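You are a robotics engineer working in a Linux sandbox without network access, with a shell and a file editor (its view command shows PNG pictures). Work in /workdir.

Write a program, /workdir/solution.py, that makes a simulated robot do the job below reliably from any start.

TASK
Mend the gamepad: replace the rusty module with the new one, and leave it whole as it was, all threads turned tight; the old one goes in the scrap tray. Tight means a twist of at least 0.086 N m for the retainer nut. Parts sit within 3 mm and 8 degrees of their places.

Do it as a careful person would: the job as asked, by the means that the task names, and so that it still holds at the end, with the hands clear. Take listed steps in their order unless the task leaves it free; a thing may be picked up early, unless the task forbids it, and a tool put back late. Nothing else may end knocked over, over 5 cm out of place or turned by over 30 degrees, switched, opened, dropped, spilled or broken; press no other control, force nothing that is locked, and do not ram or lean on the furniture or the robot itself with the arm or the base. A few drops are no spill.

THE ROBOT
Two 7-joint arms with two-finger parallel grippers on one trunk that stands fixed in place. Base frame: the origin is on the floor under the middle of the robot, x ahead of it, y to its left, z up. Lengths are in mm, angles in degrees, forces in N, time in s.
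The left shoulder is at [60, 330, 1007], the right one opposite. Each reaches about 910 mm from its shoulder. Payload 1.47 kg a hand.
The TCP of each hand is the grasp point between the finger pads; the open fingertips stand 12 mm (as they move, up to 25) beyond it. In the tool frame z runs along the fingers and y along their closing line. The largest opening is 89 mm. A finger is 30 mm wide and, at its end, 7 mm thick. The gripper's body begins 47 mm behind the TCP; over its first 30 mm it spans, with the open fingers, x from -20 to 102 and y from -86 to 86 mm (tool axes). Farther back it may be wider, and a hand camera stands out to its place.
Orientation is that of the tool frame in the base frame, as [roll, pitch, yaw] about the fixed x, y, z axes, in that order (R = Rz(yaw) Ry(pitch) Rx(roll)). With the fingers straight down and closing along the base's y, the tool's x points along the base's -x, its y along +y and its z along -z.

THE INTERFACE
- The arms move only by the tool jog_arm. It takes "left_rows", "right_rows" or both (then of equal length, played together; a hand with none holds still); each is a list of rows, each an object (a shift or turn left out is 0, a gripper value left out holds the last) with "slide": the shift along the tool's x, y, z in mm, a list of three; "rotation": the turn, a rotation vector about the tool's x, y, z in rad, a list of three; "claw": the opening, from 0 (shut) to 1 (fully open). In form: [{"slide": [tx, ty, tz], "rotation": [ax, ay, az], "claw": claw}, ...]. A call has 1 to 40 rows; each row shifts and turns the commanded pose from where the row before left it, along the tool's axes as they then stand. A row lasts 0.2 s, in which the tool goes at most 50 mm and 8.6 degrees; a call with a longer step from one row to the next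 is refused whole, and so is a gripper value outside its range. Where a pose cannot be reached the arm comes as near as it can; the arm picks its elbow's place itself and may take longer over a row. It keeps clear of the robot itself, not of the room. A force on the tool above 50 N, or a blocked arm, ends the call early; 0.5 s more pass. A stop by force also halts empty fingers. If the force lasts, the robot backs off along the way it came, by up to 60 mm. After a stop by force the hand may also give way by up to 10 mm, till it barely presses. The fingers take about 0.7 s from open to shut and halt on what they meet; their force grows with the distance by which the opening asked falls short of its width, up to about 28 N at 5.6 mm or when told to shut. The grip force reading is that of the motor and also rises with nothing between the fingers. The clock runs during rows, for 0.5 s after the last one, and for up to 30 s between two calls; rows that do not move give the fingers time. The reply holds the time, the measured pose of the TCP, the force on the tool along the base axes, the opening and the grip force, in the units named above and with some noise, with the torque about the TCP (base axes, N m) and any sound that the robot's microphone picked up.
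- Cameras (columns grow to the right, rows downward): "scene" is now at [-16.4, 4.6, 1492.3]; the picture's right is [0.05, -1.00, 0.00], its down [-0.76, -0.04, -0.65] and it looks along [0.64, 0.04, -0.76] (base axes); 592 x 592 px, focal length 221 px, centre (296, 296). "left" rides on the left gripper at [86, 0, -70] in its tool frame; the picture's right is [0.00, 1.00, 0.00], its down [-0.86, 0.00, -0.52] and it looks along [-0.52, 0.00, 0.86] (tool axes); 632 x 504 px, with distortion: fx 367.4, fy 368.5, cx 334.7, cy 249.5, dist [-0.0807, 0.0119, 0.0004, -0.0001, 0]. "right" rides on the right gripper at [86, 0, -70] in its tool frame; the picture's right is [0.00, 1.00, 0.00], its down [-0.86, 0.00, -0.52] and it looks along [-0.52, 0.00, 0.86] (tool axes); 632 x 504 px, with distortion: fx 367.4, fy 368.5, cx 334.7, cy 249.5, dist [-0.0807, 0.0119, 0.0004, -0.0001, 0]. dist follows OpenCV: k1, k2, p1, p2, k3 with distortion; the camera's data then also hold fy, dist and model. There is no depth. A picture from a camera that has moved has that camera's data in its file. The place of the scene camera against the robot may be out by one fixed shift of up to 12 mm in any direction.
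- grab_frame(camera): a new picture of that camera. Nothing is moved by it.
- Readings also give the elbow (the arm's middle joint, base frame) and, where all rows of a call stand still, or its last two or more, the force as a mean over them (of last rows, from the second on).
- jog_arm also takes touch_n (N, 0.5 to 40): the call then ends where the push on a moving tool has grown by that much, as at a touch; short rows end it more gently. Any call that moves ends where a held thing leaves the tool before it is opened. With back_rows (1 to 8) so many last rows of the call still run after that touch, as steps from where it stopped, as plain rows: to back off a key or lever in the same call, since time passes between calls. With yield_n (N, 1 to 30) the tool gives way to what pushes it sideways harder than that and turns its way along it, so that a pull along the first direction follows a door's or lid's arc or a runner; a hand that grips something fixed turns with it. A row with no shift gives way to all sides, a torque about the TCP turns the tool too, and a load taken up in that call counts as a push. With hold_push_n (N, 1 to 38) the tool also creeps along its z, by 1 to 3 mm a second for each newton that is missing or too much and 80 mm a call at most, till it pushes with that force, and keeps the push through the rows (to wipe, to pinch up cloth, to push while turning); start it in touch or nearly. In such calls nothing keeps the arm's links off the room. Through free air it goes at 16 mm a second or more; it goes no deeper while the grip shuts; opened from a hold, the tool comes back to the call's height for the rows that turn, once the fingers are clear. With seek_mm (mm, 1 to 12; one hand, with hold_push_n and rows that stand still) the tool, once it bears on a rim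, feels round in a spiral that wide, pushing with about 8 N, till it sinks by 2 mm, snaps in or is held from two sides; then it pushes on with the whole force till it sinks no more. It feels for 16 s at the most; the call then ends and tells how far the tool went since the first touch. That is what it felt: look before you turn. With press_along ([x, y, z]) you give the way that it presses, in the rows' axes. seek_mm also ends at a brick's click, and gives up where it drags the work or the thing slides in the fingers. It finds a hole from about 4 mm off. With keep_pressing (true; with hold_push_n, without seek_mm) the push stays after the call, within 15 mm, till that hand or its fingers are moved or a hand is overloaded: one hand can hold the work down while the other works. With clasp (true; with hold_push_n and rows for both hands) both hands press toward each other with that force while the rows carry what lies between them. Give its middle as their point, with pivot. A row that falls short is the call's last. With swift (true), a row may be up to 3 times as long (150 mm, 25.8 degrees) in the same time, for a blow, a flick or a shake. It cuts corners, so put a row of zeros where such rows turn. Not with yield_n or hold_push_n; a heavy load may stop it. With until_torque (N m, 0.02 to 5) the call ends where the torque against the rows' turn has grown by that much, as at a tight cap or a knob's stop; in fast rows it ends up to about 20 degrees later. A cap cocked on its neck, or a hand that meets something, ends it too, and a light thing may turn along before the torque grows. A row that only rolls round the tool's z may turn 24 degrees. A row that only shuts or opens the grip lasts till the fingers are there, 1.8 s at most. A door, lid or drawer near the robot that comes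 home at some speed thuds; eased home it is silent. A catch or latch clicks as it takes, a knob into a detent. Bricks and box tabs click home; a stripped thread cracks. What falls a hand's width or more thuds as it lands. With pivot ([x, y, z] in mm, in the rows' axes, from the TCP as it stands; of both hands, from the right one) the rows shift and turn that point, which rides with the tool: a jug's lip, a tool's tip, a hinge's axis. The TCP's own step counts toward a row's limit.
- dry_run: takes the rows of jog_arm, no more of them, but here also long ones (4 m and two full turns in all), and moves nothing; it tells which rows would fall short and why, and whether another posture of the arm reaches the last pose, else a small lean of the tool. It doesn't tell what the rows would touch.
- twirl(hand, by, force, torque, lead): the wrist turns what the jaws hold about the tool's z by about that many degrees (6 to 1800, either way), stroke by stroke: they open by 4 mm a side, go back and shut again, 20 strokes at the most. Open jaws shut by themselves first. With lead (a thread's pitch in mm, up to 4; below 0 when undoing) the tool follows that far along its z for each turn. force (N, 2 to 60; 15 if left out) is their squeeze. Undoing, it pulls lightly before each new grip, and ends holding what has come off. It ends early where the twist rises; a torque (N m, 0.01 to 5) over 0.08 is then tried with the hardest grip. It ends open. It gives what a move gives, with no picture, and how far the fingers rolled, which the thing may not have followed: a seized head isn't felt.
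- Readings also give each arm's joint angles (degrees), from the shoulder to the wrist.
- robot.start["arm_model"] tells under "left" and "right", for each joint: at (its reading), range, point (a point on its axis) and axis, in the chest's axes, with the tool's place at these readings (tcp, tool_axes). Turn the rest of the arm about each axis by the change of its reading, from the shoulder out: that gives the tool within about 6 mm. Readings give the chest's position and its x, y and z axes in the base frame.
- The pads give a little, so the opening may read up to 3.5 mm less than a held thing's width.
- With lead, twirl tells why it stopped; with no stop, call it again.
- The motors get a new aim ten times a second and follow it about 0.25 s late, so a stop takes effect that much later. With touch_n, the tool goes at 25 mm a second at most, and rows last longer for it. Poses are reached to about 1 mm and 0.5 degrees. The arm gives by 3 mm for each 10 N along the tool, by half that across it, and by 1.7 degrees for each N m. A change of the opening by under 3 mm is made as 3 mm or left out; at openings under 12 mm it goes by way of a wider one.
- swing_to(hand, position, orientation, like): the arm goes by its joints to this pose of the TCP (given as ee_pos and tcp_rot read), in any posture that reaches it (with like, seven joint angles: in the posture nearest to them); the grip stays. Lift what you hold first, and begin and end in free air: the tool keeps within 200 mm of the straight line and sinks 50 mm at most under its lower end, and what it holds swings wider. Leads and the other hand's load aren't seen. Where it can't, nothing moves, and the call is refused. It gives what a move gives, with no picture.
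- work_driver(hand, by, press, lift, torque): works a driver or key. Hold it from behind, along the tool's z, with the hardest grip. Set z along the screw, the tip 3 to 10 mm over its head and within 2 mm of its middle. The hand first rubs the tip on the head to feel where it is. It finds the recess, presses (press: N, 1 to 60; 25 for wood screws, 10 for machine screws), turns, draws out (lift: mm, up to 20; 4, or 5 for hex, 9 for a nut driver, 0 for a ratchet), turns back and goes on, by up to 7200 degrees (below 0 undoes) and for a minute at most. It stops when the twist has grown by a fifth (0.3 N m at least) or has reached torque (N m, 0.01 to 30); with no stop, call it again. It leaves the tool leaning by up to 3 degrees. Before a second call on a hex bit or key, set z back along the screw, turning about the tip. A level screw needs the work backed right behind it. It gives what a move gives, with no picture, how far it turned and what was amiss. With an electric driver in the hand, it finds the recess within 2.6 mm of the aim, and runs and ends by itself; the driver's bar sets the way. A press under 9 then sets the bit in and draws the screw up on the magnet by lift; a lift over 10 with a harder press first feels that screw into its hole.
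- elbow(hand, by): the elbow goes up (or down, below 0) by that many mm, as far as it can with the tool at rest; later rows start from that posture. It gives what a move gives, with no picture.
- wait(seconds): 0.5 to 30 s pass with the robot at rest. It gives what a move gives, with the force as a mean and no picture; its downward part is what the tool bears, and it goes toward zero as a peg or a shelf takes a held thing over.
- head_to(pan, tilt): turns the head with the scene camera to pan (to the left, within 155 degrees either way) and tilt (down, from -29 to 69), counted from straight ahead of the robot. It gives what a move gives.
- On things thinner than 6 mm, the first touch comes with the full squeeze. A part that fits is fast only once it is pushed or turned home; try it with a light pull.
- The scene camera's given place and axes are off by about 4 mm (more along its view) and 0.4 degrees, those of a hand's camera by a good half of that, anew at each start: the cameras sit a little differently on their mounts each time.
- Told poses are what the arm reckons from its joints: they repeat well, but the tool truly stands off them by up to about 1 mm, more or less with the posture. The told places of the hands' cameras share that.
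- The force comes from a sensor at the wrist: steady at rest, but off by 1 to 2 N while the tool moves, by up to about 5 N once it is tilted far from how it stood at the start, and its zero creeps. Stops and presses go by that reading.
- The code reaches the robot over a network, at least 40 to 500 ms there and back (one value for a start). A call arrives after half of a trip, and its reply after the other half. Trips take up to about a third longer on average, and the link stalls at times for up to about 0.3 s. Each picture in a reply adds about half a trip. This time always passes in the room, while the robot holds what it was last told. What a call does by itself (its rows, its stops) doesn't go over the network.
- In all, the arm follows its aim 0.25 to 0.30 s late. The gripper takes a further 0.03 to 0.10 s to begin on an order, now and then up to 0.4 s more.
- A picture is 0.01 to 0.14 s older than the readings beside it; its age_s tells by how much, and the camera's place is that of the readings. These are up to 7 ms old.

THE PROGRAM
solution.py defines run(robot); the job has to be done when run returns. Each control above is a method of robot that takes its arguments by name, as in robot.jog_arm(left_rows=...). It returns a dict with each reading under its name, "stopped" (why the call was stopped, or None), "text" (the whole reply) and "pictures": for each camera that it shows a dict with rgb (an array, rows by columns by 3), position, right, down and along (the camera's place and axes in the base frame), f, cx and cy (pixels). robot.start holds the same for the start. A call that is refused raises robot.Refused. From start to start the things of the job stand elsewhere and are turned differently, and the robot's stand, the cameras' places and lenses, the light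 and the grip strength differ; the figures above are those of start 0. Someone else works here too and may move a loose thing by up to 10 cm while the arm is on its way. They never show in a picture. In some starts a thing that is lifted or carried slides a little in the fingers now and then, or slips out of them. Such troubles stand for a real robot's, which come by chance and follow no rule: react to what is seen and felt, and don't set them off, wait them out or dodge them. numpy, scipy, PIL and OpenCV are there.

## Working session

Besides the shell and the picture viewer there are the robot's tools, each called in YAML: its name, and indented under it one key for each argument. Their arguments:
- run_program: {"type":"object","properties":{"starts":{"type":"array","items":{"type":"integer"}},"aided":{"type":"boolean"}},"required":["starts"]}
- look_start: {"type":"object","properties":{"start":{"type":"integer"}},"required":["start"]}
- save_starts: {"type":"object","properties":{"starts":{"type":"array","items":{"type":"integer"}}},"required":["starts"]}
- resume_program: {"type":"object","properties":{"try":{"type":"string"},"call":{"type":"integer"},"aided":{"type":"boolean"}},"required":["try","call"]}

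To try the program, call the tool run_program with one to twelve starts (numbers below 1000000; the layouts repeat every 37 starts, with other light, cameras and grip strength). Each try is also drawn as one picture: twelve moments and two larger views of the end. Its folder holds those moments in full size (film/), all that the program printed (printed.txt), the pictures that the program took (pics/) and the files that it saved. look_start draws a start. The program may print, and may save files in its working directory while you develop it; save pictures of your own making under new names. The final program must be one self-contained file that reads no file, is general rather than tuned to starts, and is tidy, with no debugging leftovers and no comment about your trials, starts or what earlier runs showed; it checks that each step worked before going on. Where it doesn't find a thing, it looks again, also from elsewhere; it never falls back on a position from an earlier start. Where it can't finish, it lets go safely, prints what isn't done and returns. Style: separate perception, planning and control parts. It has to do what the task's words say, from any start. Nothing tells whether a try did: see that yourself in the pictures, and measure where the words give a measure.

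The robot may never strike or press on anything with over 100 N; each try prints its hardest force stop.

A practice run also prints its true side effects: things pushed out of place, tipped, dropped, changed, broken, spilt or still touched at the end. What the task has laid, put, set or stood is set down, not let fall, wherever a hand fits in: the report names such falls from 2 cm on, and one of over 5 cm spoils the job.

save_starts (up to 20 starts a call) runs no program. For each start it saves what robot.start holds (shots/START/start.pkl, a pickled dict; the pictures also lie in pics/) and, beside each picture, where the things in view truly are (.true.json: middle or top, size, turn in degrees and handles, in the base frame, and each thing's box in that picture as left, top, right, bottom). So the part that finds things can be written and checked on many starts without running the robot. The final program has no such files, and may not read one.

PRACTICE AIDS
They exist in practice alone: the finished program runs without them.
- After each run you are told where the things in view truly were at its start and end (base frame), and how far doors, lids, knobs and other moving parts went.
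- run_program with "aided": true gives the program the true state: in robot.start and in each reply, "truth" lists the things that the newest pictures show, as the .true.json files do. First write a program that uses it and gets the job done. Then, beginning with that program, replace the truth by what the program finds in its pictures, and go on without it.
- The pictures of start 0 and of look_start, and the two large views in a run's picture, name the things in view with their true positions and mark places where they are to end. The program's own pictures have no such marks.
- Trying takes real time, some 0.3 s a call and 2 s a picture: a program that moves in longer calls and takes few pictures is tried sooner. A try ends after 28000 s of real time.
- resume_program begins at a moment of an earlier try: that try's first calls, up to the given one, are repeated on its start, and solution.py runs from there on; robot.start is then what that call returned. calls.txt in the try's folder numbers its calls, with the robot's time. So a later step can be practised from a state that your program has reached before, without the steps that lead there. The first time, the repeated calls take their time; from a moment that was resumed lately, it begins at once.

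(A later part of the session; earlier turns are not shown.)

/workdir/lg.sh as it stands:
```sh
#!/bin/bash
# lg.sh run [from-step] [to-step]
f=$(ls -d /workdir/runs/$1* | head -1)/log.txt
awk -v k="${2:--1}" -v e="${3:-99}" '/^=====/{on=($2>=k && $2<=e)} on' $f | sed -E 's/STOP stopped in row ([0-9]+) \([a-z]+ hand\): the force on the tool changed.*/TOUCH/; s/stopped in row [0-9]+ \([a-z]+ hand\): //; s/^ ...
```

```bash
cd /workdir && ./lg.sh 039_start6 11 11 | head -44 | cut -c1-140; grep -n -B3 -A1 leant runs/039_start26/log.txt | cut -c1-220 | head -24
```

```text
===== 11 scrap the rusty module call 182
183 travel>go R [520.0 -459.7 981.0] F [0.8 -0.8 0.0] Mz 0.0 w 88.7  q [-70 2 54 114 -2 65 -35] el 1299
184 travel>go L [578.5 20.6 791.7] F [0.7 -0.3 0.1] Mz 0.02 w 0.0  q [16 33 24 114 -95 42 35] el 1225
185 travel>go R [627.2 -8.1 833.4] F [0.9 -0.2 0.1] Mz 0.01 w 28.9  q [6 50 36 74 -30 65 129] el 1164
    see pad [621.3 -38.5 739.1] -84.3 share 0.86 [-0.2  0.2  0. ]
187 bear_down>go L [578.5 21.5 781.0] F [0.6 -0.2 0.2] Mz 0.02 w 0.0  
188 bear_down>lower L [577.4 21.2 775.0] F [0.4 0.4 0.8] Mz 0.0 w 0.0 TOUCH
189 press><genexpr>>strain>shift L [577.6 21.0 775.0] F [-1.4 1.1 6.9] Mz -0.01 w 0.0  
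190 press><genexpr>>strain>shift L [577.6 20.9 775.0] F [-3.5 2.7 12.1] Mz -0.01 w 0.0  
191 press><genexpr>>strain>shift L [577.5 20.9 775.0] F [-1.6 1.1 16.4] Mz 0.01 w 0.0  
192 press><genexpr>>strain>shift L [577.4 20.9 775.0] F [-4.0 3.0 21.5] Mz 0.01 w 0.0  
193 bear_down>press L [577.1 21.0 774.9] F [-7.3 5.7 42.4] Mz -0.02 w 0.0  q [17 36 23 114 -100 43 40] el 1217
194 travel>go R [628.0 -7.4 834.1] F [1.0 -1.0 0.2] Mz 0.01 w 28.9  q [7 50 34 74 -28 65 128] el 1164
    see pad [621.7 -38.7 739.1] -84.2 share 0.85 [ 0.4 -0.2  0. ]
196 take>lower R [628.2 -8.0 801.0] F [1.2 -1.2 0.1] Mz 0.0 w 28.9 TOUCH
MISHAP the hand met something on its way to the left module
198 recover>grip R [629.0 -8.2 801.4] F [2.4 -1.6 1.2] Mz 0.03 w 38.4  
199 recover>shift R [627.0 -8.0 850.9] F [0.6 -0.6 0.1] Mz 0.01 w 38.8  
200 let_up>shift L [577.8 20.7 775.0] F [-2.3 1.4 14.3] Mz 0.04 w 0.0  
201 let_up>shift L [580.4 19.6 785.6] F [0.5 -0.3 0.0] Mz 0.03 w 0.0  
202 travel>go R [519.2 -460.1 978.7] F [1.1 -0.9 0.3] Mz 0.01 w 38.8  q [-65 1 50 114 -1 65 -35] el 1299
203 travel>go L [389.1 419.4 1109.4] F [0.2 0.1 0.1] Mz -0.02 w 0.0  q [0 -27 -11 118 -5 88 -95] el 1292
204 travel>go R [519.3 -460.3 981.0] F [0.6 -0.8 -0.1] Mz 0.0 w 38.8  q [-65 1 50 114 -1 65 -35] el 1299
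205 travel>go L [579.0 21.0 792.3] F [0.5 -0.2 -0.2] Mz 0.02 w 0.0  q [14 34 26 114 -96 43 34] el 1224
206 travel>go R [625.0 -7.4 834.4] F [0.9 -1.7 0.5] Mz 0.06 w 28.9  q [6 49 36 75 -29 65 129] el 1166
    see pad [621.4 -38.7 739.1] -84.3 share 0.87 [-0.3 -0.   0. ]
208 bear_down>go L [578.1 20.3 781.0] F [0.8 -0.2 -0.2] Mz 0.04 w 0.0  
211 bear_down>lower L [577.6 21.2 775.0] F [0.7 0.1 0.6] Mz 0.02 w 0.0 TOUCH
212 press><genexpr>>strain>shift L [577.5 21.1 775.0] F [-1.4 1.6 5.6] Mz 0.02 w 0.0  
213 press><genexpr>>strain>shift L [577.5 21.2 775.0] F [-3.7 2.6 12.2] Mz 0.05 w 0.0  
214 press><genexpr>>strain>shift L [577.3 21.2 775.0] F [-2.4 2.6 17.1] Mz 0.02 w 0.0  
215 press><genexpr>>strain>shift L [577.3 21.2 775.0] F [-3.8 2.9 21.8] Mz 0.02 w 0.0  
216 bear_down>press L [576.9 21.3 774.9] F [-5.1 4.3 42.8] Mz 0.04 w 0.0  q [14 36 27 114 -102 45 40] el 1215
217 travel>go R [628.0 -7.5 833.4] F [0.9 -0.9 -0.1] Mz 0.01 w 28.9  q [7 50 34 74 -28 65 128] el 1164
    see pad [621.5 -38.6 739.1] -84.2 share 0.85 [0. 0. 0.]
219 take>lower R [627.8 -7.9 801.0] F [1.6 -0.8 1.0] Mz 0.01 w 28.9 TOUCH
MISHAP the hand met something on its way to the left module
221 recover>grip R [627.7 -8.4 801.8] F [3.2 -1.5 0.8] Mz 0.01 w 38.4  
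222 recover>shift R [626.7 -8.2 850.9] F [0.4 -1.0 -0.1] Mz 0.01 w 38.8  
223 let_up>shift L [577.6 21.2 774.8] F [-2.2 1.0 15.2] Mz 0.06 w 0.0  
224 let_up>shift L [580.8 20.0 784.2] F [0.7 -0.1 0.0] Mz 0.02 w 0.0  
225 travel>go R [519.1 -459.4 980.9] F [0.4 -0.8 0.0] Mz 0.0 w 38.8  q [-65 1 50 114 -1 65 -35] el 1299
226 travel>go L [391.4 420.7 1109.9] F [-0.1 -0.1 0.0] Mz 0.0 w 0.0  q [-4 -26 -9 118 -4 88 -97] el 1293
227 travel>go R [519.4 -460.8 980.9] F [0.4 -1.2 0.0] Mz 0.01 w 38.8  q [-65 2 50 113 -2 66 -35] el 1299
```

```bash
cd /workdir && wc -l src/*.py t/*.py && cat src/a_head.py src/b_shapes.py
```

```text
   86 src/a_head.py
  237 src/b_shapes.py
  359 src/c_see.py
  315 src/d_plan.py
  279 src/e_move.py
  334 src/f_job.py
   71 t/dev.py
    7 t/ed.py
   10 t/survey.py
   18 t/x1.py
   10 t/x2.py
 1726 total
"""Mend the gamepad: swap its rusty stick module for the new one.

The right hand does the work and carries the camera that is used; the left hand holds the pad
down while parts are pulled off. The file has four parts: the shapes of the things, perception,
planning and control; the steps of the job follow at the end. Units are mm, degrees and N.
"""
from collections import namedtuple
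from copy import copy
from functools import cached_property, lru_cache, partial
from itertools import islice, product

import cv2
import numpy as np
from scipy import ndimage
from scipy.optimize import least_squares
from scipy.spatial.transform import Rotation

UP = np.array([0.0, 0.0, 1.0])


class Trouble(Exception):
    """A step did not work out."""


class Slip(Trouble):
    """The hand has lost what it held."""


def spin(axis, degrees):
    return Rotation.from_euler(axis, degrees, degrees=True).as_matrix()


def frame(place=(0, 0, 0), axes=None):
    pose = np.eye(4)
    pose[:3, 3] = place
    if axes is not None:
        pose[:3, :3] = axes
    return pose


def flat(x, y, z, yaw=0.0):
    return frame((x, y, z), spin('z', yaw))


def moved(pose, shift):
    return frame(shift) @ pose


def carry(pose, points):
    return np.asarray(points, float) @ pose[:3, :3].T + pose[:3, 3]


def inverse(pose):
    return np.linalg.inv(pose)


def bearing(vector):
    return np.degrees(np.arctan2(vector[1], vector[0]))


def heading(degrees):
    return np.array([np.cos(np.radians(degrees)), np.sin(np.radians(degrees)), 0.0])


def yaw_of(pose):
    return bearing(pose[:3, 0])


def wrap(degrees, period=360.0):
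    return (degrees + period / 2) % period - period / 2


def length(vector):
    return float(np.linalg.norm(vector))


def unit(vector):
    return np.asarray(vector, float) / length(vector)


def apart(a, b):
    """Distance and angle between two poses."""
    turn = Rotation.from_matrix(a[:3, :3].T @ b[:3, :3]).magnitude()
    return length(a[:3, 3] - b[:3, 3]), np.degrees(turn)


# ======================================================================================
# Shapes: each thing is a set of convex solids, with its origin in the middle of its foot
# ======================================================================================

# Colour, and how far it swings with the light and towards white with glare.
PAINTS = {
    'wood': ((140, 100, 64), 0.25, 25), 'teal': ((35, 135, 120), 0.25, 25),
    'black': ((38, 36, 36), 0.3, 10), 'cream': ((215, 205, 180), 0.12, 8),
    'grey': ((76, 77, 82), 0.25, 12), 'board': ((32, 95, 40), 0.25, 10),
    'steel': ((170, 168, 164), 0.25, 10), 'brass': ((195, 160, 50), 0.25, 10),
    'green': ((55, 175, 70), 0.25, 10), 'rust': ((135, 70, 38), 0.3, 10),
    'red': ((160, 18, 18), 0.25, 10), 'mirror': ((115, 90, 65), 0.5, 45),
    'unsure': ((0, 0, 0), 0, 0)}
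PAINT = {name: number for number, name in enumerate(PAINTS)}


def box(half_x, half_y, x=0.0, y=0.0):
    return np.array([(1, 1), (-1, 1), (-1, -1), (1, -1)]) * (half_x, half_y) + (x, y)


def disc(radius, x=0.0, y=0.0):
    angles = np.linspace(0, 2 * np.pi, 28 if radius > 5 else 16, endpoint=False)
    return radius * np.c_[np.cos(angles), np.sin(angles)] + (x, y)


def prism(outline, low, high, side, ends=None, taper=1.0, pose=np.eye(4)):
    """A convex solid over an outline that runs anticlockwise."""
    middle = outline.mean(0)
    top = middle + (outline - middle) * taper
    ones = np.ones(len(outline))
    return (carry(pose, np.c_[outline, low * ones]), carry(pose, np.c_[top, high * ones]),
            PAINT[side], PAINT[ends or side])


def patch(outline, height, paint, pose=np.eye(4)):
    return prism(outline, height - 0.1, height + 0.05, paint, pose=pose)


class Shape:
    """Convex solids, kept as bounding planes for ray casting and as points along their edges."""

    def __init__(self, solids, spacing=1.2):
        self.solids = solids
        self.corners = np.vstack([np.vstack(solid[:2]) for solid in solids])
        self.middle = (self.corners.min(0) + self.corners.max(0)) / 2
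        self.radius = np.linalg.norm(self.corners - self.middle, axis=1).max()
        planes, paints, edges, self.firsts = [], [], [], []
        for low, high, side, ends in solids:
            count, first = len(low), len(planes)
            axis = unit(np.cross(low[1] - low[0], low[2] - low[1]))
            self.firsts.append(first)
            for i in range(count):
                j = (i + 1) % count
                normal = unit(np.cross(low[j] - low[i], high[i] - low[i]))
                planes.append((*normal, normal @ low[i]))
                edges += [(low[i], low[j], first + i, first + count),
                          (high[i], high[j], first + i, first + count + 1),
                          (low[j], high[j], first + i, first + j)]
            planes += [(*-axis, -axis @ low[0]), (*axis, axis @ high[0])]
            paints += [side] * count + [ends] * 2
        self.planes, self.paints = np.array(planes), np.array(paints)
        self.owner = np.searchsorted(self.firsts, np.arange(len(planes)), 'right') - 1
        points, tangents, faces = [], [], []
        for start, end, *pair in edges:
            count = max(1, round(length(end - start) / spacing))
            points += [start + (end - start) * (k + 0.5) / count for k in range(count)]
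            tangents += [unit(end - start)] * count
            faces += [pair] * count
        self.points, self.tangents, self.faces = map(np.array, (points, tangents, faces))

    def centre(self, paint):
        """The middle of the solids that bear this paint."""
        corners = np.vstack([np.vstack(solid[:2]) for solid in self.solids if PAINT[paint] in solid[2:]])
        return (corners.min(0) + corners.max(0)) / 2

    def cast(self, eye, rays):
        """Distance to, and paint of, what each unit ray meets first."""
        depth, paint = np.full(len(rays), np.inf), np.zeros(len(rays), int)
        offset = self.middle - eye
        near = np.flatnonzero(offset @ offset - (rays @ offset) ** 2 < self.radius ** 2)
        if len(near):
            slope = self.planes[:, :3] @ rays[near].T
            slope[np.abs(slope) < 1e-9] = 1e-9
            reach = (self.planes[:, 3] - self.planes[:, :3] @ eye)[:, None] / slope
            entries = np.where(slope < 0, reach, -np.inf)
            enter = np.maximum.reduceat(entries, self.firsts)
            leave = np.minimum.reduceat(np.where(slope > 0, reach, np.inf), self.firsts)
            enter[(enter > leave) | (enter < 0)] = np.inf
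            depth[near] = enter.min(0)
            met = self.owner[:, None] == enter.argmin(0)
            paint[near] = self.paints[np.where(met, entries, -np.inf).argmax(0)]
        return depth, paint

    def contour(self, eye):
        """Edge points where the outline or a change of paint may show from the eye."""
        facing = (self.planes[:, :3] @ eye > self.planes[:, 3])[self.faces]
        paints = self.paints[self.faces]
        shown = (facing[:, 0] != facing[:, 1]) | (facing[:, 0] & (paints[:, 0] != paints[:, 1]))
        return self.points[shown], self.tangents[shown]


# The gamepad's own axes: x to its right, y to its back, z up from the bench.
HALF_OUTLINE = np.array([
    (31, -11), (35, -11.5), (38, -13), (41, -16.5), (52.5, -37.3), (55.5, -41.6), (59, -44.1), (63, -45.5),
    (67.5, -45.5), (72, -44.3), (75.7, -42.1), (79.4, -38.9), (82.3, -34.4), (83.4, -29), (82.5, -20),
    (75.9, 25.5), (74.9, 31), (73.2, 35.9), (70, 40.6), (65.8, 44.1), (61, 46.2), (55, 47)])


def casing(inset, low, high, side, ends):
    """The gamepad's outline, split into convex solids."""
    def mirrored(points):
        return points[::-1] * (-1, 1)

    ahead = np.gradient(HALF_OUTLINE, axis=0)
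    half = HALF_OUTLINE - inset * ahead[:, ::-1] * (1, -1) / np.linalg.norm(ahead, axis=1, keepdims=True)
    pieces = [half[3:]] + [half[[k, k + 1, -1]] for k in range(3)]
    pieces += [mirrored(piece) for piece in pieces] + [np.vstack([half[[0, -1]], mirrored(half[[0, -1]])])]
    return [prism(piece, low, high, side, ends) for piece in pieces]


def module(metal, lid, mark, lying=False):
    """A stick module; its metal sides mirror the bench, but for the one that faces up when it lies."""
    sides = [frame(axes=spin('xz', (90, turn))) for turn in (0, 90, 180, 270)]
    return Shape([prism(box(10, 10), 0, 14, metal, lid), patch(disc(7.4), 14, mark),
                  *[patch(box(10, 7, 0, 7), 10, lid, side) for side in sides[3:] if lying],
                  *[patch(box(6, 3.5, 0, 7.5), 10.05, mark, side) for side in sides],
                  prism(disc(2.5), 14, 38.5, 'black'), prism(disc(2.5), 38.5, 40, 'black', taper=0.5)], 0.8)


BODY = Shape([
    *casing(0.6, 2.9, 12.2, 'black', 'black'), prism(box(62, 22, 0, 17), 12.2, 14.4, 'unsure', 'board'),
    prism(box(30, 1, 0, 42), 12, 17, 'black'), prism(box(14, 1, 0, -6.5), 12, 17, 'black'),
    prism(box(12, 2.5, 45, 46), 4, 12, 'unsure'), prism(box(12, 2.5, -45, 46), 4, 12, 'unsure'),
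    prism(disc(3.2, -55, 28), 14, 52, 'unsure'), prism(disc(3.6, 0, 9), 14, 40, 'unsure'),
    *[prism(box(9, 1.2, 0, 11.6), 14, 17.3, 'grey', pose=flat(x, 9, 0, turn))
      for x in (-30, 30) for turn in (0, 90, 180, 270)]])
SHELL = Shape([
    *casing(0, 0, 32, 'teal', 'teal'),
    *[prism(disc(3.9, 55 + x, 28 + y), 32, 33.5, 'cream') for x, y in ((9, 0), (-9, 0), (0, 9), (0, -9))],
    *[prism(box(3.75, 1.8, x, 33), 32, 32.75, 'black') for x in (-12, 12)],
    *[patch(disc(6, x, 9), 32, 'black') for x in (-30, 30)], patch(disc(3.5, -55, 28), 32, 'unsure')])
CAP = Shape([prism(disc(11), 0, 1.6, 'black'), prism(disc(5.5), 1.6, 11.4, 'black'),
             prism(disc(9.45), 11.4, 16.4, 'black')], 0.8)
CROSS = Shape([prism(box(11.3, 3.9), 0, 10, 'grey'), prism(box(3.9, 11.3), 0, 10, 'grey')], 0.8)
NUT = Shape([prism(disc(8.5), 0, 10, 'brass'), patch(disc(2.6), 10, 'unsure')], 0.8)
BAR = Shape([prism(box(41, 9), 0, 4, 'unsure', 'steel'), *[patch(disc(3, x, 0), 4, 'unsure') for x in (-30, 0, 30)]])
SOUND_MODULE, RUSTY_MODULE = module('mirror', 'steel', 'green'), module('unsure', 'rust', 'rust')
LYING_MODULE = module('mirror', 'steel', 'green', lying=True)
TRAY = Shape([prism(box(54, 39), 0, 4, 'red'),
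              *[prism(box(55, 2.5, 0, y), 0, 22, 'red') for y in (-37.5, 37.5)],
              *[prism(box(2.5, 40, x, 0), 0, 22, 'red') for x in (-52.5, 52.5)]], 2.5)

# For each thing: its shape, the paint that gives it away, and the turn after which it looks the same.
KINDS = {'pad': (BODY, 'teal', 360), 'tray': (TRAY, 'red', 180), 'shell': (SHELL, 'teal', 360),
         'cap': (CAP, 'black', 0), 'cross': (CROSS, 'grey', 90), 'nut': (NUT, 'brass', 0),
         'bar': (BAR, 'steel', 180), 'module': (SOUND_MODULE, 'green', 90)}
SEATS = {'left module': flat(-30, 9, 14), 'right module': flat(30, 9, 14), 'bar': flat(0, 9, 28),
         'nut': flat(0, 9, 32), 'shell': flat(0, 0, 14), 'cross': flat(-55, 28, 46.2),
         'left cap': flat(-30, 9, 46.4), 'right cap': flat(30, 9, 46.4)}
ON_ITS_SIDE = frame((-7, 0, 10), spin('y', 90))


def kind(name):
    return name.split()[-1]


@lru_cache
def assembly(parts):
    """The gamepad with these (name, shape) parts in their seats, less what the shell hides."""
    solids = list(BODY.solids)
    for name, shape in parts:
        solids += [(carry(SEATS[name], low), carry(SEATS[name], high), *paints) for low, high, *paints in shape.solids]
    if 'shell' in dict(parts):
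        solids = [solid for solid in solids if not 14 < solid[1][:, 2].max() < 45]
    return Shape(solids, 1.6)


def hand_boxes(opening):
    """The hand as boxes (pose in the tool frame, half sizes); the fingers come first."""
    def between(low, high):
        return frame(np.add(low, high) / 2), np.abs(np.subtract(high, low)) / 2

    half, tip = opening / 2, fingertip(opening)
    boxes = []
    for sign in (1, -1):
        boxes += [between((-15.5, sign * half, tip - 42), (15.5, sign * (half + 6.5), tip)),
                  between((-10, sign * half, tip - 42), (10, sign * (half + 13), tip - 8)),
                  between((-13, sign * max(half - 8, 0), -50), (13, sign * (half + 14), tip - 40)),
                  (frame((0, sign * (half + 28.5), tip - 56), spin('x', -sign * 33.7)), np.array([13, 26.5, 7]))]
    return boxes + [between(*corners) for corners in (
        ((-25, -50, -80), (30, 50, -43)), ((-38, -50, -190), (38, 50, -80)), ((-58, -20, -120), (-33, 20, -82)),
        ((74, -13, -97), (110, 13, -65)), ((36, -5, -124), (80, 5, -88)), ((-45, -45, -290), (45, 45, -190)))]


def fingertip(opening):
    """How far the fingertips stand beyond the TCP."""
    return np.interp(opening, (0, 20, 40, 55, 70, 89), (24.9, 25.7, 24.6, 22.6, 19.2, 12.7))


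@lru_cache
def hand_shape(opening, count=None):
    return Shape([prism(box(x, y), -z, z, 'unsure', pose=pose) for pose, (x, y, z) in hand_boxes(opening)[:count]], 50)


@lru_cache
def hand_points(opening):
    """Points all over the hand, closer together on the fingers."""
    clouds = []
    for pose, half in hand_boxes(opening):
        spacing = 10 if pose[2, 3] > -45 else 22
        grid = np.stack(np.meshgrid(*[np.linspace(-h, h, int(2 * h / spacing) + 2) for h in half]), -1).reshape(-1, 3)
        clouds.append(carry(pose, grid[(np.abs(grid) > half - 0.01).any(1)]))
    return np.vstack(clouds)


def arm_joints(pose, shoulder, elbow=None):
    """Where the hand's root, the wrist and the elbow are; an elbow that is not given is taken to point up."""
    root, axis = carry(pose, -247 * UP), pose[:3, 2]
    wrist, bend = root, elbow
    for _ in range(3):
        if elbow is None:
            way, span = unit(shoulder - wrist), np.clip(length(shoulder - wrist), 100, 648)
            along = (span ** 2 + 351 ** 2 - 298 ** 2) / (2 * span)
            bend = wrist + along * way + np.sqrt(351 ** 2 - along ** 2) * unit(UP - way[2] * way)
        wrist = root + 76 * unit(bend - root - axis * (axis @ (bend - root)) + 1e-6)
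    return root, wrist, bend


BALL = np.vstack([np.c_[disc(1) * np.sqrt(1 - z * z), np.full(16, z)] for z in (-0.95, -0.6, 0, 0.6, 0.95)])


def arm_points(pose, opening, shoulder, elbow=None):
    """Points over a hand at a pose, and over the links of its arm."""
    joints = [*arm_joints(pose, shoulder, elbow), shoulder]
    links = [(np.linspace(start, end, count)[:, None] + radius * BALL).reshape(-1, 3)
             for start, end, count, radius in zip(joints, joints[1:], (3, 12, 6), (55, 80, 70))]
    return np.vstack([carry(pose, hand_points(round(opening))), *links])
```

```bash
cd /workdir && cat src/d_plan.py
```

```text
# ======================================================================================
# Planning
# ======================================================================================

WIDEST, HOVER = 89.0, 50.0
DOWN = np.diag([-1.0, 1.0, -1.0])
CAMERA = frame((86, 0, -70), spin('y', -31.2) @ spin('z', 90))

# A way to take a thing: the hand's pose in the thing's axes, its opening before, and the width it then reads.
Grip = namedtuple('Grip', 'pose opening width')


def hand_axes(side, tilt=0.0, roll=0.0):
    """Axes of a hand whose wrist leans to the bearing `side`; without roll its camera is there too."""
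    return spin('z', side + 180) @ spin('y', -tilt) @ DOWN @ spin('z', roll)


def upright(x, y, z, look):
    """A hand that points straight down, with its camera looking towards the bearing `look`."""
    return frame((x, y, z), hand_axes(look + 180))


def leaning(point, side, tilt, roll=0.0, opening=0.0):
    """A leaning hand whose fingertips are lowest at the point."""
    axes = hand_axes(side, tilt, roll)
    corners = np.c_[box(15.5, opening / 2 + 6.5), np.full(4, fingertip(opening))] @ axes.T
    return frame(point - corners[corners[:, 2] < corners[:, 2].min() + 0.3].mean(0), axes)


GRIPS = {'left cap': Grip(upright(0, 0, 31.5, 320), 30, 18.9), 'right cap': Grip(upright(0, 0, 31.5, 218), 30, 18.9),
         'cross': Grip(upright(0, 0, 27.5, 315), 32, 21),
         'shell': Grip(leaning((6, 18, 5.6), 0, 27, 180, 58.5), 72, 58.5),
         'nut': Grip(upright(0, 0, 27.5, 180), 24, 16), 'bar': Grip(upright(0, 0, 26.2, 180), 28, 18),
         'module': Grip(upright(0, 0, 31, 180), 29, 20)}

# Ways for the left hand to bear on the pad while a part is pulled; for the shell it bears on a stick.
ON_SHELL = [leaning((0, -6, 46), side, 58, -90) for side in (270, 280, 260)]
HOLDS = {'left cap': ON_SHELL, 'right cap': ON_SHELL, 'cross': ON_SHELL,
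         'shell': [frame((-30, 9, 54), hand_axes(side, 75, 180)) @ frame((15.5, 0, -17)) for side in (232, 222, 212, 202)],
         'left module': [leaning((-65, -24, 12.2), side, 45, -90) for side in (260, 275, 245)],
         'right module': [leaning((65, -24, 12.2), side, 45, -90) for side in (280, 295)]}


def grip_for(name):
    return GRIPS.get(name) or GRIPS[kind(name)]


def thumb_for(seat):
    """The shut hand on top of a part, to press it home."""
    if seat == 'shell':
        return Grip(upright(0, 9, 32 + fingertip(0), 180), 0, 0)
    top = KINDS[kind(seat)][0].corners[:, 2].max()
    return Grip(frame((top + fingertip(0)) * UP, grip_for(seat).pose[:3, :3]), 0, 0)


def stances():
    """Every (pose in the pad's axes, opening) that the right hand takes up to work on the pad."""
    return ([(SEATS[seat] @ grip_for(seat).pose, grip_for(seat).opening) for seat in SEATS]
            + [(SEATS['nut'] @ upright(0, 0, 28, look), 24) for look in (240, 300, 360)])


def wrist_roll(pose, shoulder):
    """Roll of the hand from 0 to 360; the wrist's stop lies where the camera faces the shoulder."""
    return -bearing(carry(inverse(pose), shoulder)) % 360


def slack(pose, shoulder):
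    """How much farther the arm could stretch than it has to for this pose."""
    x, y, z = carry(inverse(pose), shoulder)
    return 640 - np.hypot(np.hypot(x, y) - 76, z + 247)


def wrist_is_free(pose, shoulder, side):
    """Whether the wrist keeps off its stops; a flat hand in line with its arm would force the elbow down."""
    if side == 'right':
        return abs(wrist_roll(pose, shoulder) - 180) < 150
    aside = wrap(bearing(-pose[:3, 2]) - bearing(shoulder - carry(pose, -247 * UP)))
    return pose[2, 2] < -0.6 or not -12 < aside < 18


def glide(start, goal, roll, stride):
    """Poses along a straight line, with about that much roll on the way; also the exact roll."""
    turn = start[:3, :3].T @ goal[:3, :3]
    axis = np.cross(UP, turn[:, 2])
    tilt = np.arctan2(length(axis), turn[2, 2])
    swing = axis / (length(axis) + 1e-12) * tilt
    twist = roll + wrap(yaw_of(Rotation.from_rotvec(-swing).as_matrix() @ turn) - roll)
    shift = goal[:3, 3] - start[:3, 3]
    count = int(np.ceil(max(length(shift) / stride, np.hypot(np.degrees(tilt), twist) / 8.4, 1)))
    shares = np.arange(1, count + 1) / count
    return [frame(start[:3, 3] + share * shift,
                  start[:3, :3] @ Rotation.from_rotvec(share * swing).as_matrix() @ spin('z', share * twist))
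            for share in shares], twist


def path(start, goals, stride, shoulder, joint=None):
    """Poses through the goals, a row apart; given the last joint's angle, they roll the way that it allows."""
    poses = [start]
    for goal in goals:
        ahead = 0.0
        if joint is not None:
            roll = joint + 175 + wrap(wrist_roll(poses[-1], shoulder) - joint - 175)
            ahead = wrist_roll(goal, shoulder) - roll
            if abs(joint + wrap(ahead)) < 165:
                ahead = wrap(ahead)
        legs, twist = glide(poses[-1], goal, ahead, stride)
        poses += legs + legs[-1:]
        joint = None if joint is None else joint + twist
    return poses


class Space:
    """The heights that a hand and its load have to clear."""

    def __init__(self, scene, but=(), cloud=np.empty((0, 3)), margin=10, floor=0):
        heights = np.zeros(CELLS, np.float32)
        solids = [carry(pose, np.vstack(solid[:2])) for shape, pose in scene.things(*but) for solid in shape.solids]
        for points in sorted(solids, key=lambda points: points[:, 2].max()):
            outline = cv2.convexHull(np.c_[cells(points)[::-1]].astype(np.int32))
            cv2.fillConvexPoly(heights, outline, points[:, 2].max() - scene.top + 5 + margin / 2)
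        np.maximum.at(heights, cells(cloud), cloud[:, 2] - scene.top + 15)
        self.heights = scene.top + np.maximum(floor, grown(np.maximum(heights, grown(scene.heights, 12)), margin))

    def clears(self, points):
        return bool((points[:, 2] > self.heights[cells(points)] - 4).all())

    def route(self, start, goal, shoulder, between, cloud):
        """Stations up, across and down, as low and as straight as is clear and within reach.

        `between` gives the poses along a list of stations, and `cloud` the points that move with a pose."""
        least = min(5.0, slack(start, shoulder), slack(goal, shoulder)) - 2

        def lifted(pose, height):
            poses = (moved(pose, rise * UP) for rise in np.arange(height - pose[2, 3], 0, -15))
            return next((high for high in poses if slack(high, shoulder) > least), pose)

        for extra, inwards in sorted(product(range(0, 420, 15), (0, 70, 140, 210)), key=sum):
            ends = [lifted(pose, min(start[2, 3], goal[2, 3]) + extra) for pose in (start, goal)]
            inner = [moved(pose, inwards * heading(bearing(shoulder - pose[:3, 3]))) for pose in ends if inwards]
            way = [ends[0], *inner, ends[1]]
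            if all(least < slack(pose, shoulder) < 440 and self.clears(cloud(pose)) for pose in between(way)):
                return [pose for pose in way if pose is not start and pose is not goal] + [goal]
        return None


class Planner:
    """Chooses grips and places, and keeps free the room that later steps need."""

    MARGINS = (13, 9, 5)

    def __init__(self, scene, shoulders):
        self.scene, self.shoulders, self.claims = scene, shoulders, {}
        self.to_pull = set(HOLDS)

    def suits(self, pose, opening, space, side='right', spare=15):
        """Whether a hand can stand at the pose and come down to it."""
        shoulder = self.shoulders[side]
        return (spare < min(slack(pose, shoulder), slack(moved(pose, 70 * UP), shoulder)) < 380
                and wrist_is_free(pose, shoulder, side) and space.clears(arm_points(pose, opening, shoulder)))

    def spaces(self, *but):
        """The room round the things, with ever smaller margins."""
        return (Space(self.scene, but, margin=margin) for margin in self.MARGINS)

    def hold(self, seat, pad, spaces, spare=8):
        """The first way of holding the pad at this pose that suits, or None."""
        return next((hold for space in spaces for hold in HOLDS[seat]
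                     if self.suits(pad @ hold, 0, space, 'left', spare)), None)

    def workable(self, pad, space, spare=8):
        return (all(self.suits(pad @ pose, opening, space, 'right', spare) for pose, opening in stances())
                and all(self.hold(seat, pad, [space], spare) is not None for seat in self.to_pull))

    def places(self, name, rests, margin, price, claims=(), but=()):
        """Poses for a thing on free bench, cheapest first; `rests` lists (cost, pose over the origin)."""
        scene, shape = self.scene, self.scene.shape(name)
        inland = CELL * ndimage.distance_transform_edt(scene.extent)
        free = scene.bare & (inland > 14) & (Space(scene, [name, *but], margin=0).heights < scene.top + 1)
        height = carry(rests[0][1], shape.corners)[:, 2].max()
        for cloud in claims:
            free[cells(cloud[cloud[:, 2] < scene.top + height + 15])] = False
        room = CELL * ndimage.distance_transform_edt(free)
        spots = np.argwhere(room[::2, ::2] > margin) * 2 * CELL + CORNER
        found = []
        for cost, rest in rests:
            outline = carry(rest, shape.points[::1 + len(shape.points) // 150])[:, :2]
            fitting = spots[room[cells(spots[:, None] + outline)].min(1) > margin]
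            risks = 3 * np.maximum(0, 60 - inland[cells(fitting[:, None] + outline)].min(1))
            found += [(cost + risk + price(spot), spot, rest) for spot, risk in zip(fitting, risks)]
        return (moved(rest, (*spot, scene.top)) for _, spot, rest in sorted(found, key=lambda place: place[0]))

    def work_pose(self, *but):
        """A place and turn of the pad where both hands can get at it, with its front to the robot."""
        now = self.scene.pose('pad')
        facing = wrap(bearing(-now[:2, 3]) - 270)
        rests = [(3 * abs(turn), flat(0, 0, 0, facing + turn)) for turn in range(-20, 51, 10)]

        def price(spot):
            return 0.3 * length(spot - now[:2, 3]) + abs(length(spot - self.shoulders['right'][:2]) - 560)

        for margin, space in zip(self.MARGINS, self.spaces('pad', *but)):
            for pose in self.places('pad', rests, margin + 5, price, but=but):
                if self.workable(pose, space, 8 + margin):
                    return pose
        raise Trouble('there is no room to work on the pad')

    def claim_work(self, pad):
        """Keep the room free that the pad at this pose, and the hands on it, will still need."""
        spaces = list(self.spaces('pad', 'new module'))
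        holds = [self.hold(seat, pad, spaces) for seat in self.to_pull]
        hands = stances() + [(hold, 0) for hold in holds if hold is not None]
        self.claims['pad'] = np.vstack([carry(pad, BODY.points)]
                                       + [carry(pad @ pose, hand_points(opening)) for pose, opening in hands])

    def reserve(self, pad):
        """Before the pad goes to this pose, keep room for the work on it and for its two big parts."""
        later = Planner(copy(self.scene), self.shoulders)
        later.scene.loose = {'pad': pad, 'tray': self.scene.pose('tray')}
        for name, seats in (('bar', {'left module', 'right module'}), ('shell', set(HOLDS) - {'left cap', 'right cap', 'cross'})):
            later.to_pull = seats
            later.claim_work(pad)
            later.claim(name, later.parking(name, grip_for(name), standing_grips(name)))
        self.claims = later.claims
        self.claim_work(pad)

    def viewpoints(self, point):
        """Poses from which the hand's camera sees a point from all round, leaning as little as may be."""
        side, space = bearing(self.shoulders['right'] - point), Space(self.scene, margin=18)
        for roll, distance in ((70, 120), (125, 210), (180, 120), (235, 120), (290, 210)):
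            poses = (frame(point, hand_axes(side, tilt, roll)) @ frame(-distance * UP) for tilt in range(0, 50, 8))
            yield from islice((pose for pose in poses if self.suits(pose, WIDEST, space)), 1)

    def bare_spot(self):
        """A pose for the shut hand with its fingertips on free bench."""
        touch = Grip(upright(0, 0, fingertip(0), 180), 0, 0)
        return self.parking('nut', touch, [touch]) @ touch.pose

    def claim(self, name, pose):
        """Keep a part's place free, and the room for the hand that will come back for it."""
        grip = grip_for(name)
        self.claims[name] = np.vstack([carry(pose @ grip.pose, hand_points(grip.opening)),
                                       carry(pose, KINDS[kind(name)][0].points)])

    def parking(self, name, grip, next_grips, rest=np.eye(4), cloud=np.empty((0, 3))):
        """A free place near the pad where this grip can set the thing down, and one of the next can take it."""
        pad, shoulder = self.scene.pose('pad')[:2, 3], self.shoulders['right'][:2]
        yaw = bearing(self.scene.pose(name)[:3, :3] @ rest[0, :3])
        rests = [(0.5 * abs(turn), flat(0, 0, 0, yaw + turn) @ rest) for turn in range(-180, 180, 20)]
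        claims = [points for owner, points in self.claims.items() if owner != name] + [cloud * (1, 1, 0)]

        def price(spot):
            return length(spot - pad) + abs(length(spot - shoulder) - (740 if name == 'shell' else 540))

        for margin in self.MARGINS:
            space = Space(self.scene, [name], np.vstack([cloud + 22 * heading(turn) for turn in (0, 120, 240)]), margin)
            for pose in self.places(name, rests, margin + 5, price, claims):
                if all(any(self.suits(pose @ one.pose, one.opening, space) for one in grips)
                       for grips in ([grip], next_grips)):
                    return pose
        raise Trouble(f'there is no room to set the {name} down')

    def choose(self, name, grips, hand):
        """The grip that suits with least lean and least roll from where the hand is, or None."""
        pose, shoulder = self.scene.pose(name), self.shoulders['right']

        def cost(grip):
            goal = pose @ grip.pose
            roll = abs(wrist_roll(goal, shoulder) - wrist_roll(hand, shoulder))
            return np.degrees(np.arccos(min(1, -goal[2, 2]))) + 0.1 * roll + 2 * grip.width - 50 * (grip is grips[0])

        for space in self.spaces(name):
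            for grip in sorted(grips, key=cost):
                if self.suits(pose @ grip.pose, grip.opening, space):
                    return grip
        return None

    def drop_point(self, grip):
        """A pose for the old module on the floor of the tray, leaning no more than the reach asks for."""
        tray, shoulder = self.scene.pose('tray'), self.shoulders['right']
        space = Space(self.scene, ['tray', 'old module'])
        for tilt in (0, 8, 16, 24):
            for x, turn in ((x, turn) for x in (0, -14, 14) for turn in (90, 270, 0, 180)):
                lean = Rotation.from_rotvec(np.radians(tilt) * heading(bearing(shoulder - tray[:3, 3]) + 90))
                pose = tray @ flat(x, 0, 4 + tilt / 4, turn)
                pose[:3, :3] = lean.as_matrix() @ pose[:3, :3]
                if self.suits(pose @ grip.pose, grip.opening, space):
                    return pose
        raise Trouble('the tray is out of reach')


def turns(name):
    """The turns about its upright that leave a thing looking the same."""
    return [flat(0, 0, 0, turn) for turn in range(0, 360, KINDS[kind(name)][2] or 30)]


def standing_grips(name, height=0.0):
    """Grips on a thing that stands on the bench, the usual one first."""
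    if name in ('pad', 'shell'):
        usual = grip_for('shell')
        poses = [usual.pose, leaning((-6, 18, 5.6), 180, 27, 180, 58.5), upright(0, 18, 36, 0), upright(0, 18, 36, 180)]
        return [usual._replace(pose=moved(pose, height * UP)) for pose in poses]
    return [grip_for(name)._replace(pose=turn @ grip_for(name).pose) for turn in turns(name)]


def low_grips():
    """Grips on a lying module, across or along its stick, with the hand leaning or not."""
    return [Grip(inverse(ON_ITS_SIDE) @ leaning((x, 0, 1.5), side, tilt, roll, width), width + 12, width)
            for side, width, x in ((0, 20, 0), (180, 20, 0), (90, 40, 13), (270, 40, 13))
            for tilt, roll in ((0, 0), (20, 0), (20, 180), (35, 0), (35, 180), (45, 180), (55, 180))]


def tipping_grips():
    """Grips on a lying module that still clear the bench once it has been tipped upright."""
    return [Grip(inverse(ON_ITS_SIDE) @ leaning((x, 0, 1.5), 0, tilt, roll, 20), 32, 20)
            for x, tilt, roll in ((9, 55, 180), (16.5, 35, 0))]
```

```bash
cd /workdir && cat src/e_move.py
```

```text
# ======================================================================================
# Control
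# ======================================================================================

def row(step):
    return {'slide': step[:3, 3].tolist(), 'rotation': Rotation.from_matrix(step[:3, :3]).as_rotvec().tolist()}


class Arm:
    """One arm and its hand. Every move starts from the measured pose, so errors do not add up."""

    def __init__(self, robot, side, readings):
        self.robot, self.side, self.readings = robot, side, readings
        self.shoulder = np.add(readings['chest position'], readings['arm_model'][side]['point'][0])
        self.tare, self.pressing, self.sounds = np.zeros(3), None, ''

    def read(self, name):
        return np.array(self.readings[f'{self.side}_{name}'], float)

    @property
    def pose(self):
        return frame(self.read('ee_pos'), spin('xyz', self.read('tcp_rot')))

    @property
    def height(self):
        return self.read('ee_pos')[2]

    @property
    def width(self):
        return float(self.read('width'))

    @property
    def force(self):
        return self.read('wrist_force') - self.tare

    @property
    def twist(self):
        return self.read('moment')[2]

    @property
    def points(self):
        return arm_points(self.pose, self.width, self.shoulder, self.read('elbow'))

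    @property
    def stopped(self):
        return self.readings['stopped']

    def play(self, rows, **options):
        for first in range(0, len(rows), 40):
            self.readings.update(self.robot.jog_arm(**{f'{self.side}_rows': rows[first:first + 40]}, **options))
            self.sounds += ''.join(line for line in self.readings['text'].splitlines() if line.startswith('heard'))
            if 'left the tool' in (self.stopped or ''):
                raise Slip('the load slipped out of the fingers')
            if self.stopped:
                break

    def path(self, goals, stride=45.0, start=None):
        joint = self.read('joint angles')[6] if self.side == 'right' else None
        return path(self.pose if start is None else start, goals, stride, self.shoulder, joint)

    def follow(self, poses, opening=None, **options):
        rows = [row(inverse(a) @ b) for a, b in zip(poses, poses[1:])]
        if opening is not None:
            rows[0]['claw'] = min(1.0, opening / WIDEST)
        self.play(rows, **options)

    def go(self, *goals, opening=None, stride=45.0):
        """Move through free air."""
        self.follow(self.path(goals, stride), opening)
        miss, turn = apart(self.pose, goals[-1])
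        if self.stopped or miss > 10 or turn > 4:
            raise Trouble(f'the {self.side} hand did not get to its goal: {self.stopped or "out of reach"}')
        self.tare = self.read('wrist_force')

    def shift(self, vector, stride=45.0, **options):
        self.follow(self.path([moved(self.pose, vector)], stride), **options)

    def settle(self, goal, within=0.6):
        for _ in range(4):
            miss = goal[:3, 3] - self.pose[:3, 3]
            if length(miss[:2]) < within and abs(miss[2]) < 0.8:
                break
            self.follow(self.path([goal]))

    def lower(self, goal, beyond=0.0, slow=3.0):
        """Go to the goal, the last part and so much beyond it gently; tells whether that touched."""
        near = moved(goal, slow * UP)
        poses = self.path([near])[:-1] if self.height > near[2, 3] else [self.pose]
        self.follow(poses + glide(poses[-1], moved(goal, -beyond * UP), 0, 1.6)[0], touch_n=4.0)
        return bool(self.stopped)

    def grip(self, opening):
        self.play([{'claw': min(1.0, opening / WIDEST)}])

    def strain(self, rise):
        """Aim so much higher or lower against what holds the tool, and aside so as to keep the force upright."""
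        step = rise * UP + self.force * (0.35, 0.35, 0)
        self.shift(step, 4.0)
        return step

    def press(self):
        """Press straight down as hard as the arm may, and keep that up until it is told to let up."""
        if self.pressing is None:
            self.pressing = unit(sum(self.strain(-3.5) for _ in range(4)))
        self.play([{}] * 6, hold_push_n=38, press_along=(self.pressing @ self.pose[:3, :3]).tolist(), keep_pressing=True)

    def let_up(self):
        if self.pressing is not None:
            way, start, self.pressing = self.pressing, self.height, None
            for _ in range(4):
                if self.height < start + 8:
                    self.shift(-20 * way, 7.0)

    def feel_in(self, radius):
        """Feel round on a rim till what the hand holds sinks into its hole."""
        self.play([{}, {}], hold_push_n=8, seek_mm=radius, press_along=(-UP @ self.pose[:3, :3]).tolist())

    def tug(self):
        """Lift a little and come back; tells whether the pad came up with what the hand holds."""
        start = self.pose
        self.shift(4 * UP)
        weight = -self.force[2]
        self.follow(self.path([start]))
        return weight > 2.0

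    def pull(self, limit):
        """Pull upwards, harder and harder; tells whether what the hand holds came loose."""
        start, strained, self.sounds = self.height, 0, ''
        for step in (6, 4, 3, 3, 3, 3, 3, 3, 3, 3):
            strained += self.strain(step)
            if self.stopped:
                return False
            if self.height > start + 3 and ('pop' in self.sounds or -self.force[2] < 2):
                return True
            if self.height > start + 9 or -self.force[2] > limit:
                break
        self.shift(-strained, 5.0)
        return False


def rolling(degrees, pitch=0.0, rate=23.0):
    """Rows that roll the tool about its axis while it follows a thread."""
    count = int(np.ceil(abs(degrees) / rate))
    return [row(flat(0, 0, pitch * degrees / count / 360, degrees / count)) for _ in range(count)]


Load = namedtuple('Load', 'name pose grip')


class Hands:
    """Looking, taking, carrying and setting down with the right hand, and holding with the left."""

    STATIONS = ((450, -200), (520, 60), (720, -10), (720, -280))
    RESTS = {'left': frame((390, 420, 1110), hand_axes(185, 0, -90)), 'right': upright(520, -460, 980, 200)}

    def __init__(self, robot):
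        self.robot, self.readings = robot, dict(robot.start)
        self.worker, self.holder = Arm(robot, 'right', self.readings), Arm(robot, 'left', self.readings)
        self.scene = Scene()
        self.planner = Planner(self.scene, {arm.side: arm.shoulder for arm in (self.worker, self.holder)})
        self.load, self.holding, self.view = None, None, None

    def look(self):
        self.readings.update(self.robot.grab_frame(camera='right'))
        picture = self.readings.pop('pictures')['right']
        hands = [(hand_shape(round(self.worker.width), 8), self.worker.pose), (hand_shape(0), self.holder.pose)]
        self.follow_load()
        self.view = View(picture, hands, self.scene.gain).mount(self.scene.mount)
        return self.view

    def look_down(self, x, y, height=1200.0):
        self.travel(self.worker, frame((x, y, height), hand_axes(0) @ spin('z', 90)) @ inverse(CAMERA),
                    None if self.load else WIDEST)
        return self.look()

    def locate(self, name):
        """Find a thing at or near its known place, else anywhere; tells whether the hand stayed put."""
        view = self.look()
        if self.scene.track(view, name) or self.scene.search([view], name):
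            return True
        print(f'The {name} is not where it was; looking for it.')
        self.let_pad_go()
        x, y = self.scene.pose(name)[:2, 3]
        for station in ((x, y, 1020), (x, y), *self.STATIONS):
            if self.scene.search([self.look_down(*station)], name):
                return False
        raise Trouble(f'the {name} is nowhere in sight')

    def follow_load(self):
        if self.load and self.load.name in self.scene.loose:
            self.scene.loose[self.load.name] = self.worker.pose @ self.load.pose

    def travel(self, arm, goal, opening=None):
        """Move a hand, with its load, over everything that is in the way."""
        other = self.holder if arm is self.worker else self.worker
        load = self.load if arm is self.worker else None
        cargo = carry(load.pose, self.scene.shape(load.name).points[::5]) if load else np.empty((0, 3))

        def cloud(pose):
            return np.vstack([arm_points(pose, arm.width if opening is None else opening, arm.shoulder), carry(pose, cargo)])

        for margin in (18, 10, 4):
            space = Space(self.scene, [load.name] if load else [], other.points, margin, 14 if load else 54)
            stations = space.route(arm.pose, goal, arm.shoulder, lambda way: arm.path(way[1:], 15.0, way[0]), cloud)
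            if stations:
                arm.go(*stations, opening=opening, stride=25.0 if load and load.name == 'pad' else 45.0)
                return self.follow_load()
        raise Trouble('no clear way was found')

    def reach_for(self, name, choose, aside=0.0):
        """Hover over a thing until it is seen right below; gives the grip that was chosen."""
        for _ in range(4):
            grip = choose()
            if grip is None:
                raise Trouble(f'no grip suits the {name}')
            goal = self.scene.pose(name) @ grip.pose
            self.travel(self.worker, moved(goal, HOVER * UP + aside * self.scene.pose(name)[:3, 1]), grip.opening)
            stayed = self.locate('pad' if name in self.scene.fitted else name)
            miss, turn = apart(goal, self.scene.pose(name) @ grip.pose)
            if stayed and miss < 10 and turn < 10:
                return grip
        raise Trouble(f'the {name} does not stay put')

    def take(self, name, grip):
        worker, goal = self.worker, self.scene.pose(name) @ grip.pose
        if worker.lower(goal, slow=0.0) and worker.height > goal[2, 3] + 2.5:
            raise Trouble(f'the hand met something on its way to the {name}')
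        worker.settle(goal, 0.8)
        worker.grip(grip.width - 2.5 if kind(name) == 'cap' and name in self.scene.loose else 0)
        if abs(worker.width - grip.width) > 3.5:
            raise Trouble(f'the fingers missed the {name}')
        offset = carry(inverse(worker.pose), goal[:3, 3]) * (1, 0, 1)
        self.load = Load(name, moved(inverse(grip.pose), offset), grip)

    def pick(self, name, grips):
        self.take(name, self.reach_for(name, lambda: self.planner.choose(name, grips(), self.worker.pose)))
        self.worker.shift(12 * UP, 6.0)

    def let_load_go(self):
        self.follow_load()
        load, self.load = self.load, None
        self.worker.grip(load.grip.opening)

    def set_down(self, pose):
        """Stand the load at a pose on the bench, and draw the hand away."""
        name, goal = self.load.name, pose @ inverse(self.load.pose)
        self.travel(self.worker, moved(goal, 25 * UP))
        touched = self.worker.lower(goal, beyond=8)
        if not touched or self.worker.height > goal[2, 3] + 6:
            raise Trouble(f'the {name} did not come to rest on the bench')
        self.let_load_go()
        self.scene.loose[name] = moved(pose, (self.scene.pose(name) - pose)[:3, 3] * (1, 1, 0))
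        self.worker.go(moved(self.worker.pose, HOVER * UP))

    def bring_holder(self, hold):
        """Bring the left hand just over the place where it is to bear on the pad."""
        self.send_holder_home()
        self.travel(self.worker, self.RESTS['right'])
        self.travel(self.holder, moved(self.scene.pose('pad') @ hold, 18 * UP), 0)

    def bear_down(self, hold):
        goal = self.scene.pose('pad') @ hold
        self.holder.go(moved(goal, 7 * UP))
        self.holder.settle(moved(goal, 7 * UP))
        if not self.holder.lower(goal, beyond=6, slow=7) or abs(self.holder.height - goal[2, 3]) > 4:
            raise Trouble('the left hand did not find the pad')
        self.holding = hold
        self.holder.press()

    def let_pad_go(self):
        if self.holding is not None:
            self.holding = None
            self.holder.let_up()

    def send_holder_home(self):
        self.let_pad_go()
        if apart(self.holder.pose, self.RESTS['left'])[0] > 30:
            self.travel(self.worker, self.RESTS['right'])
            self.travel(self.holder, self.RESTS['left'], 0)
```

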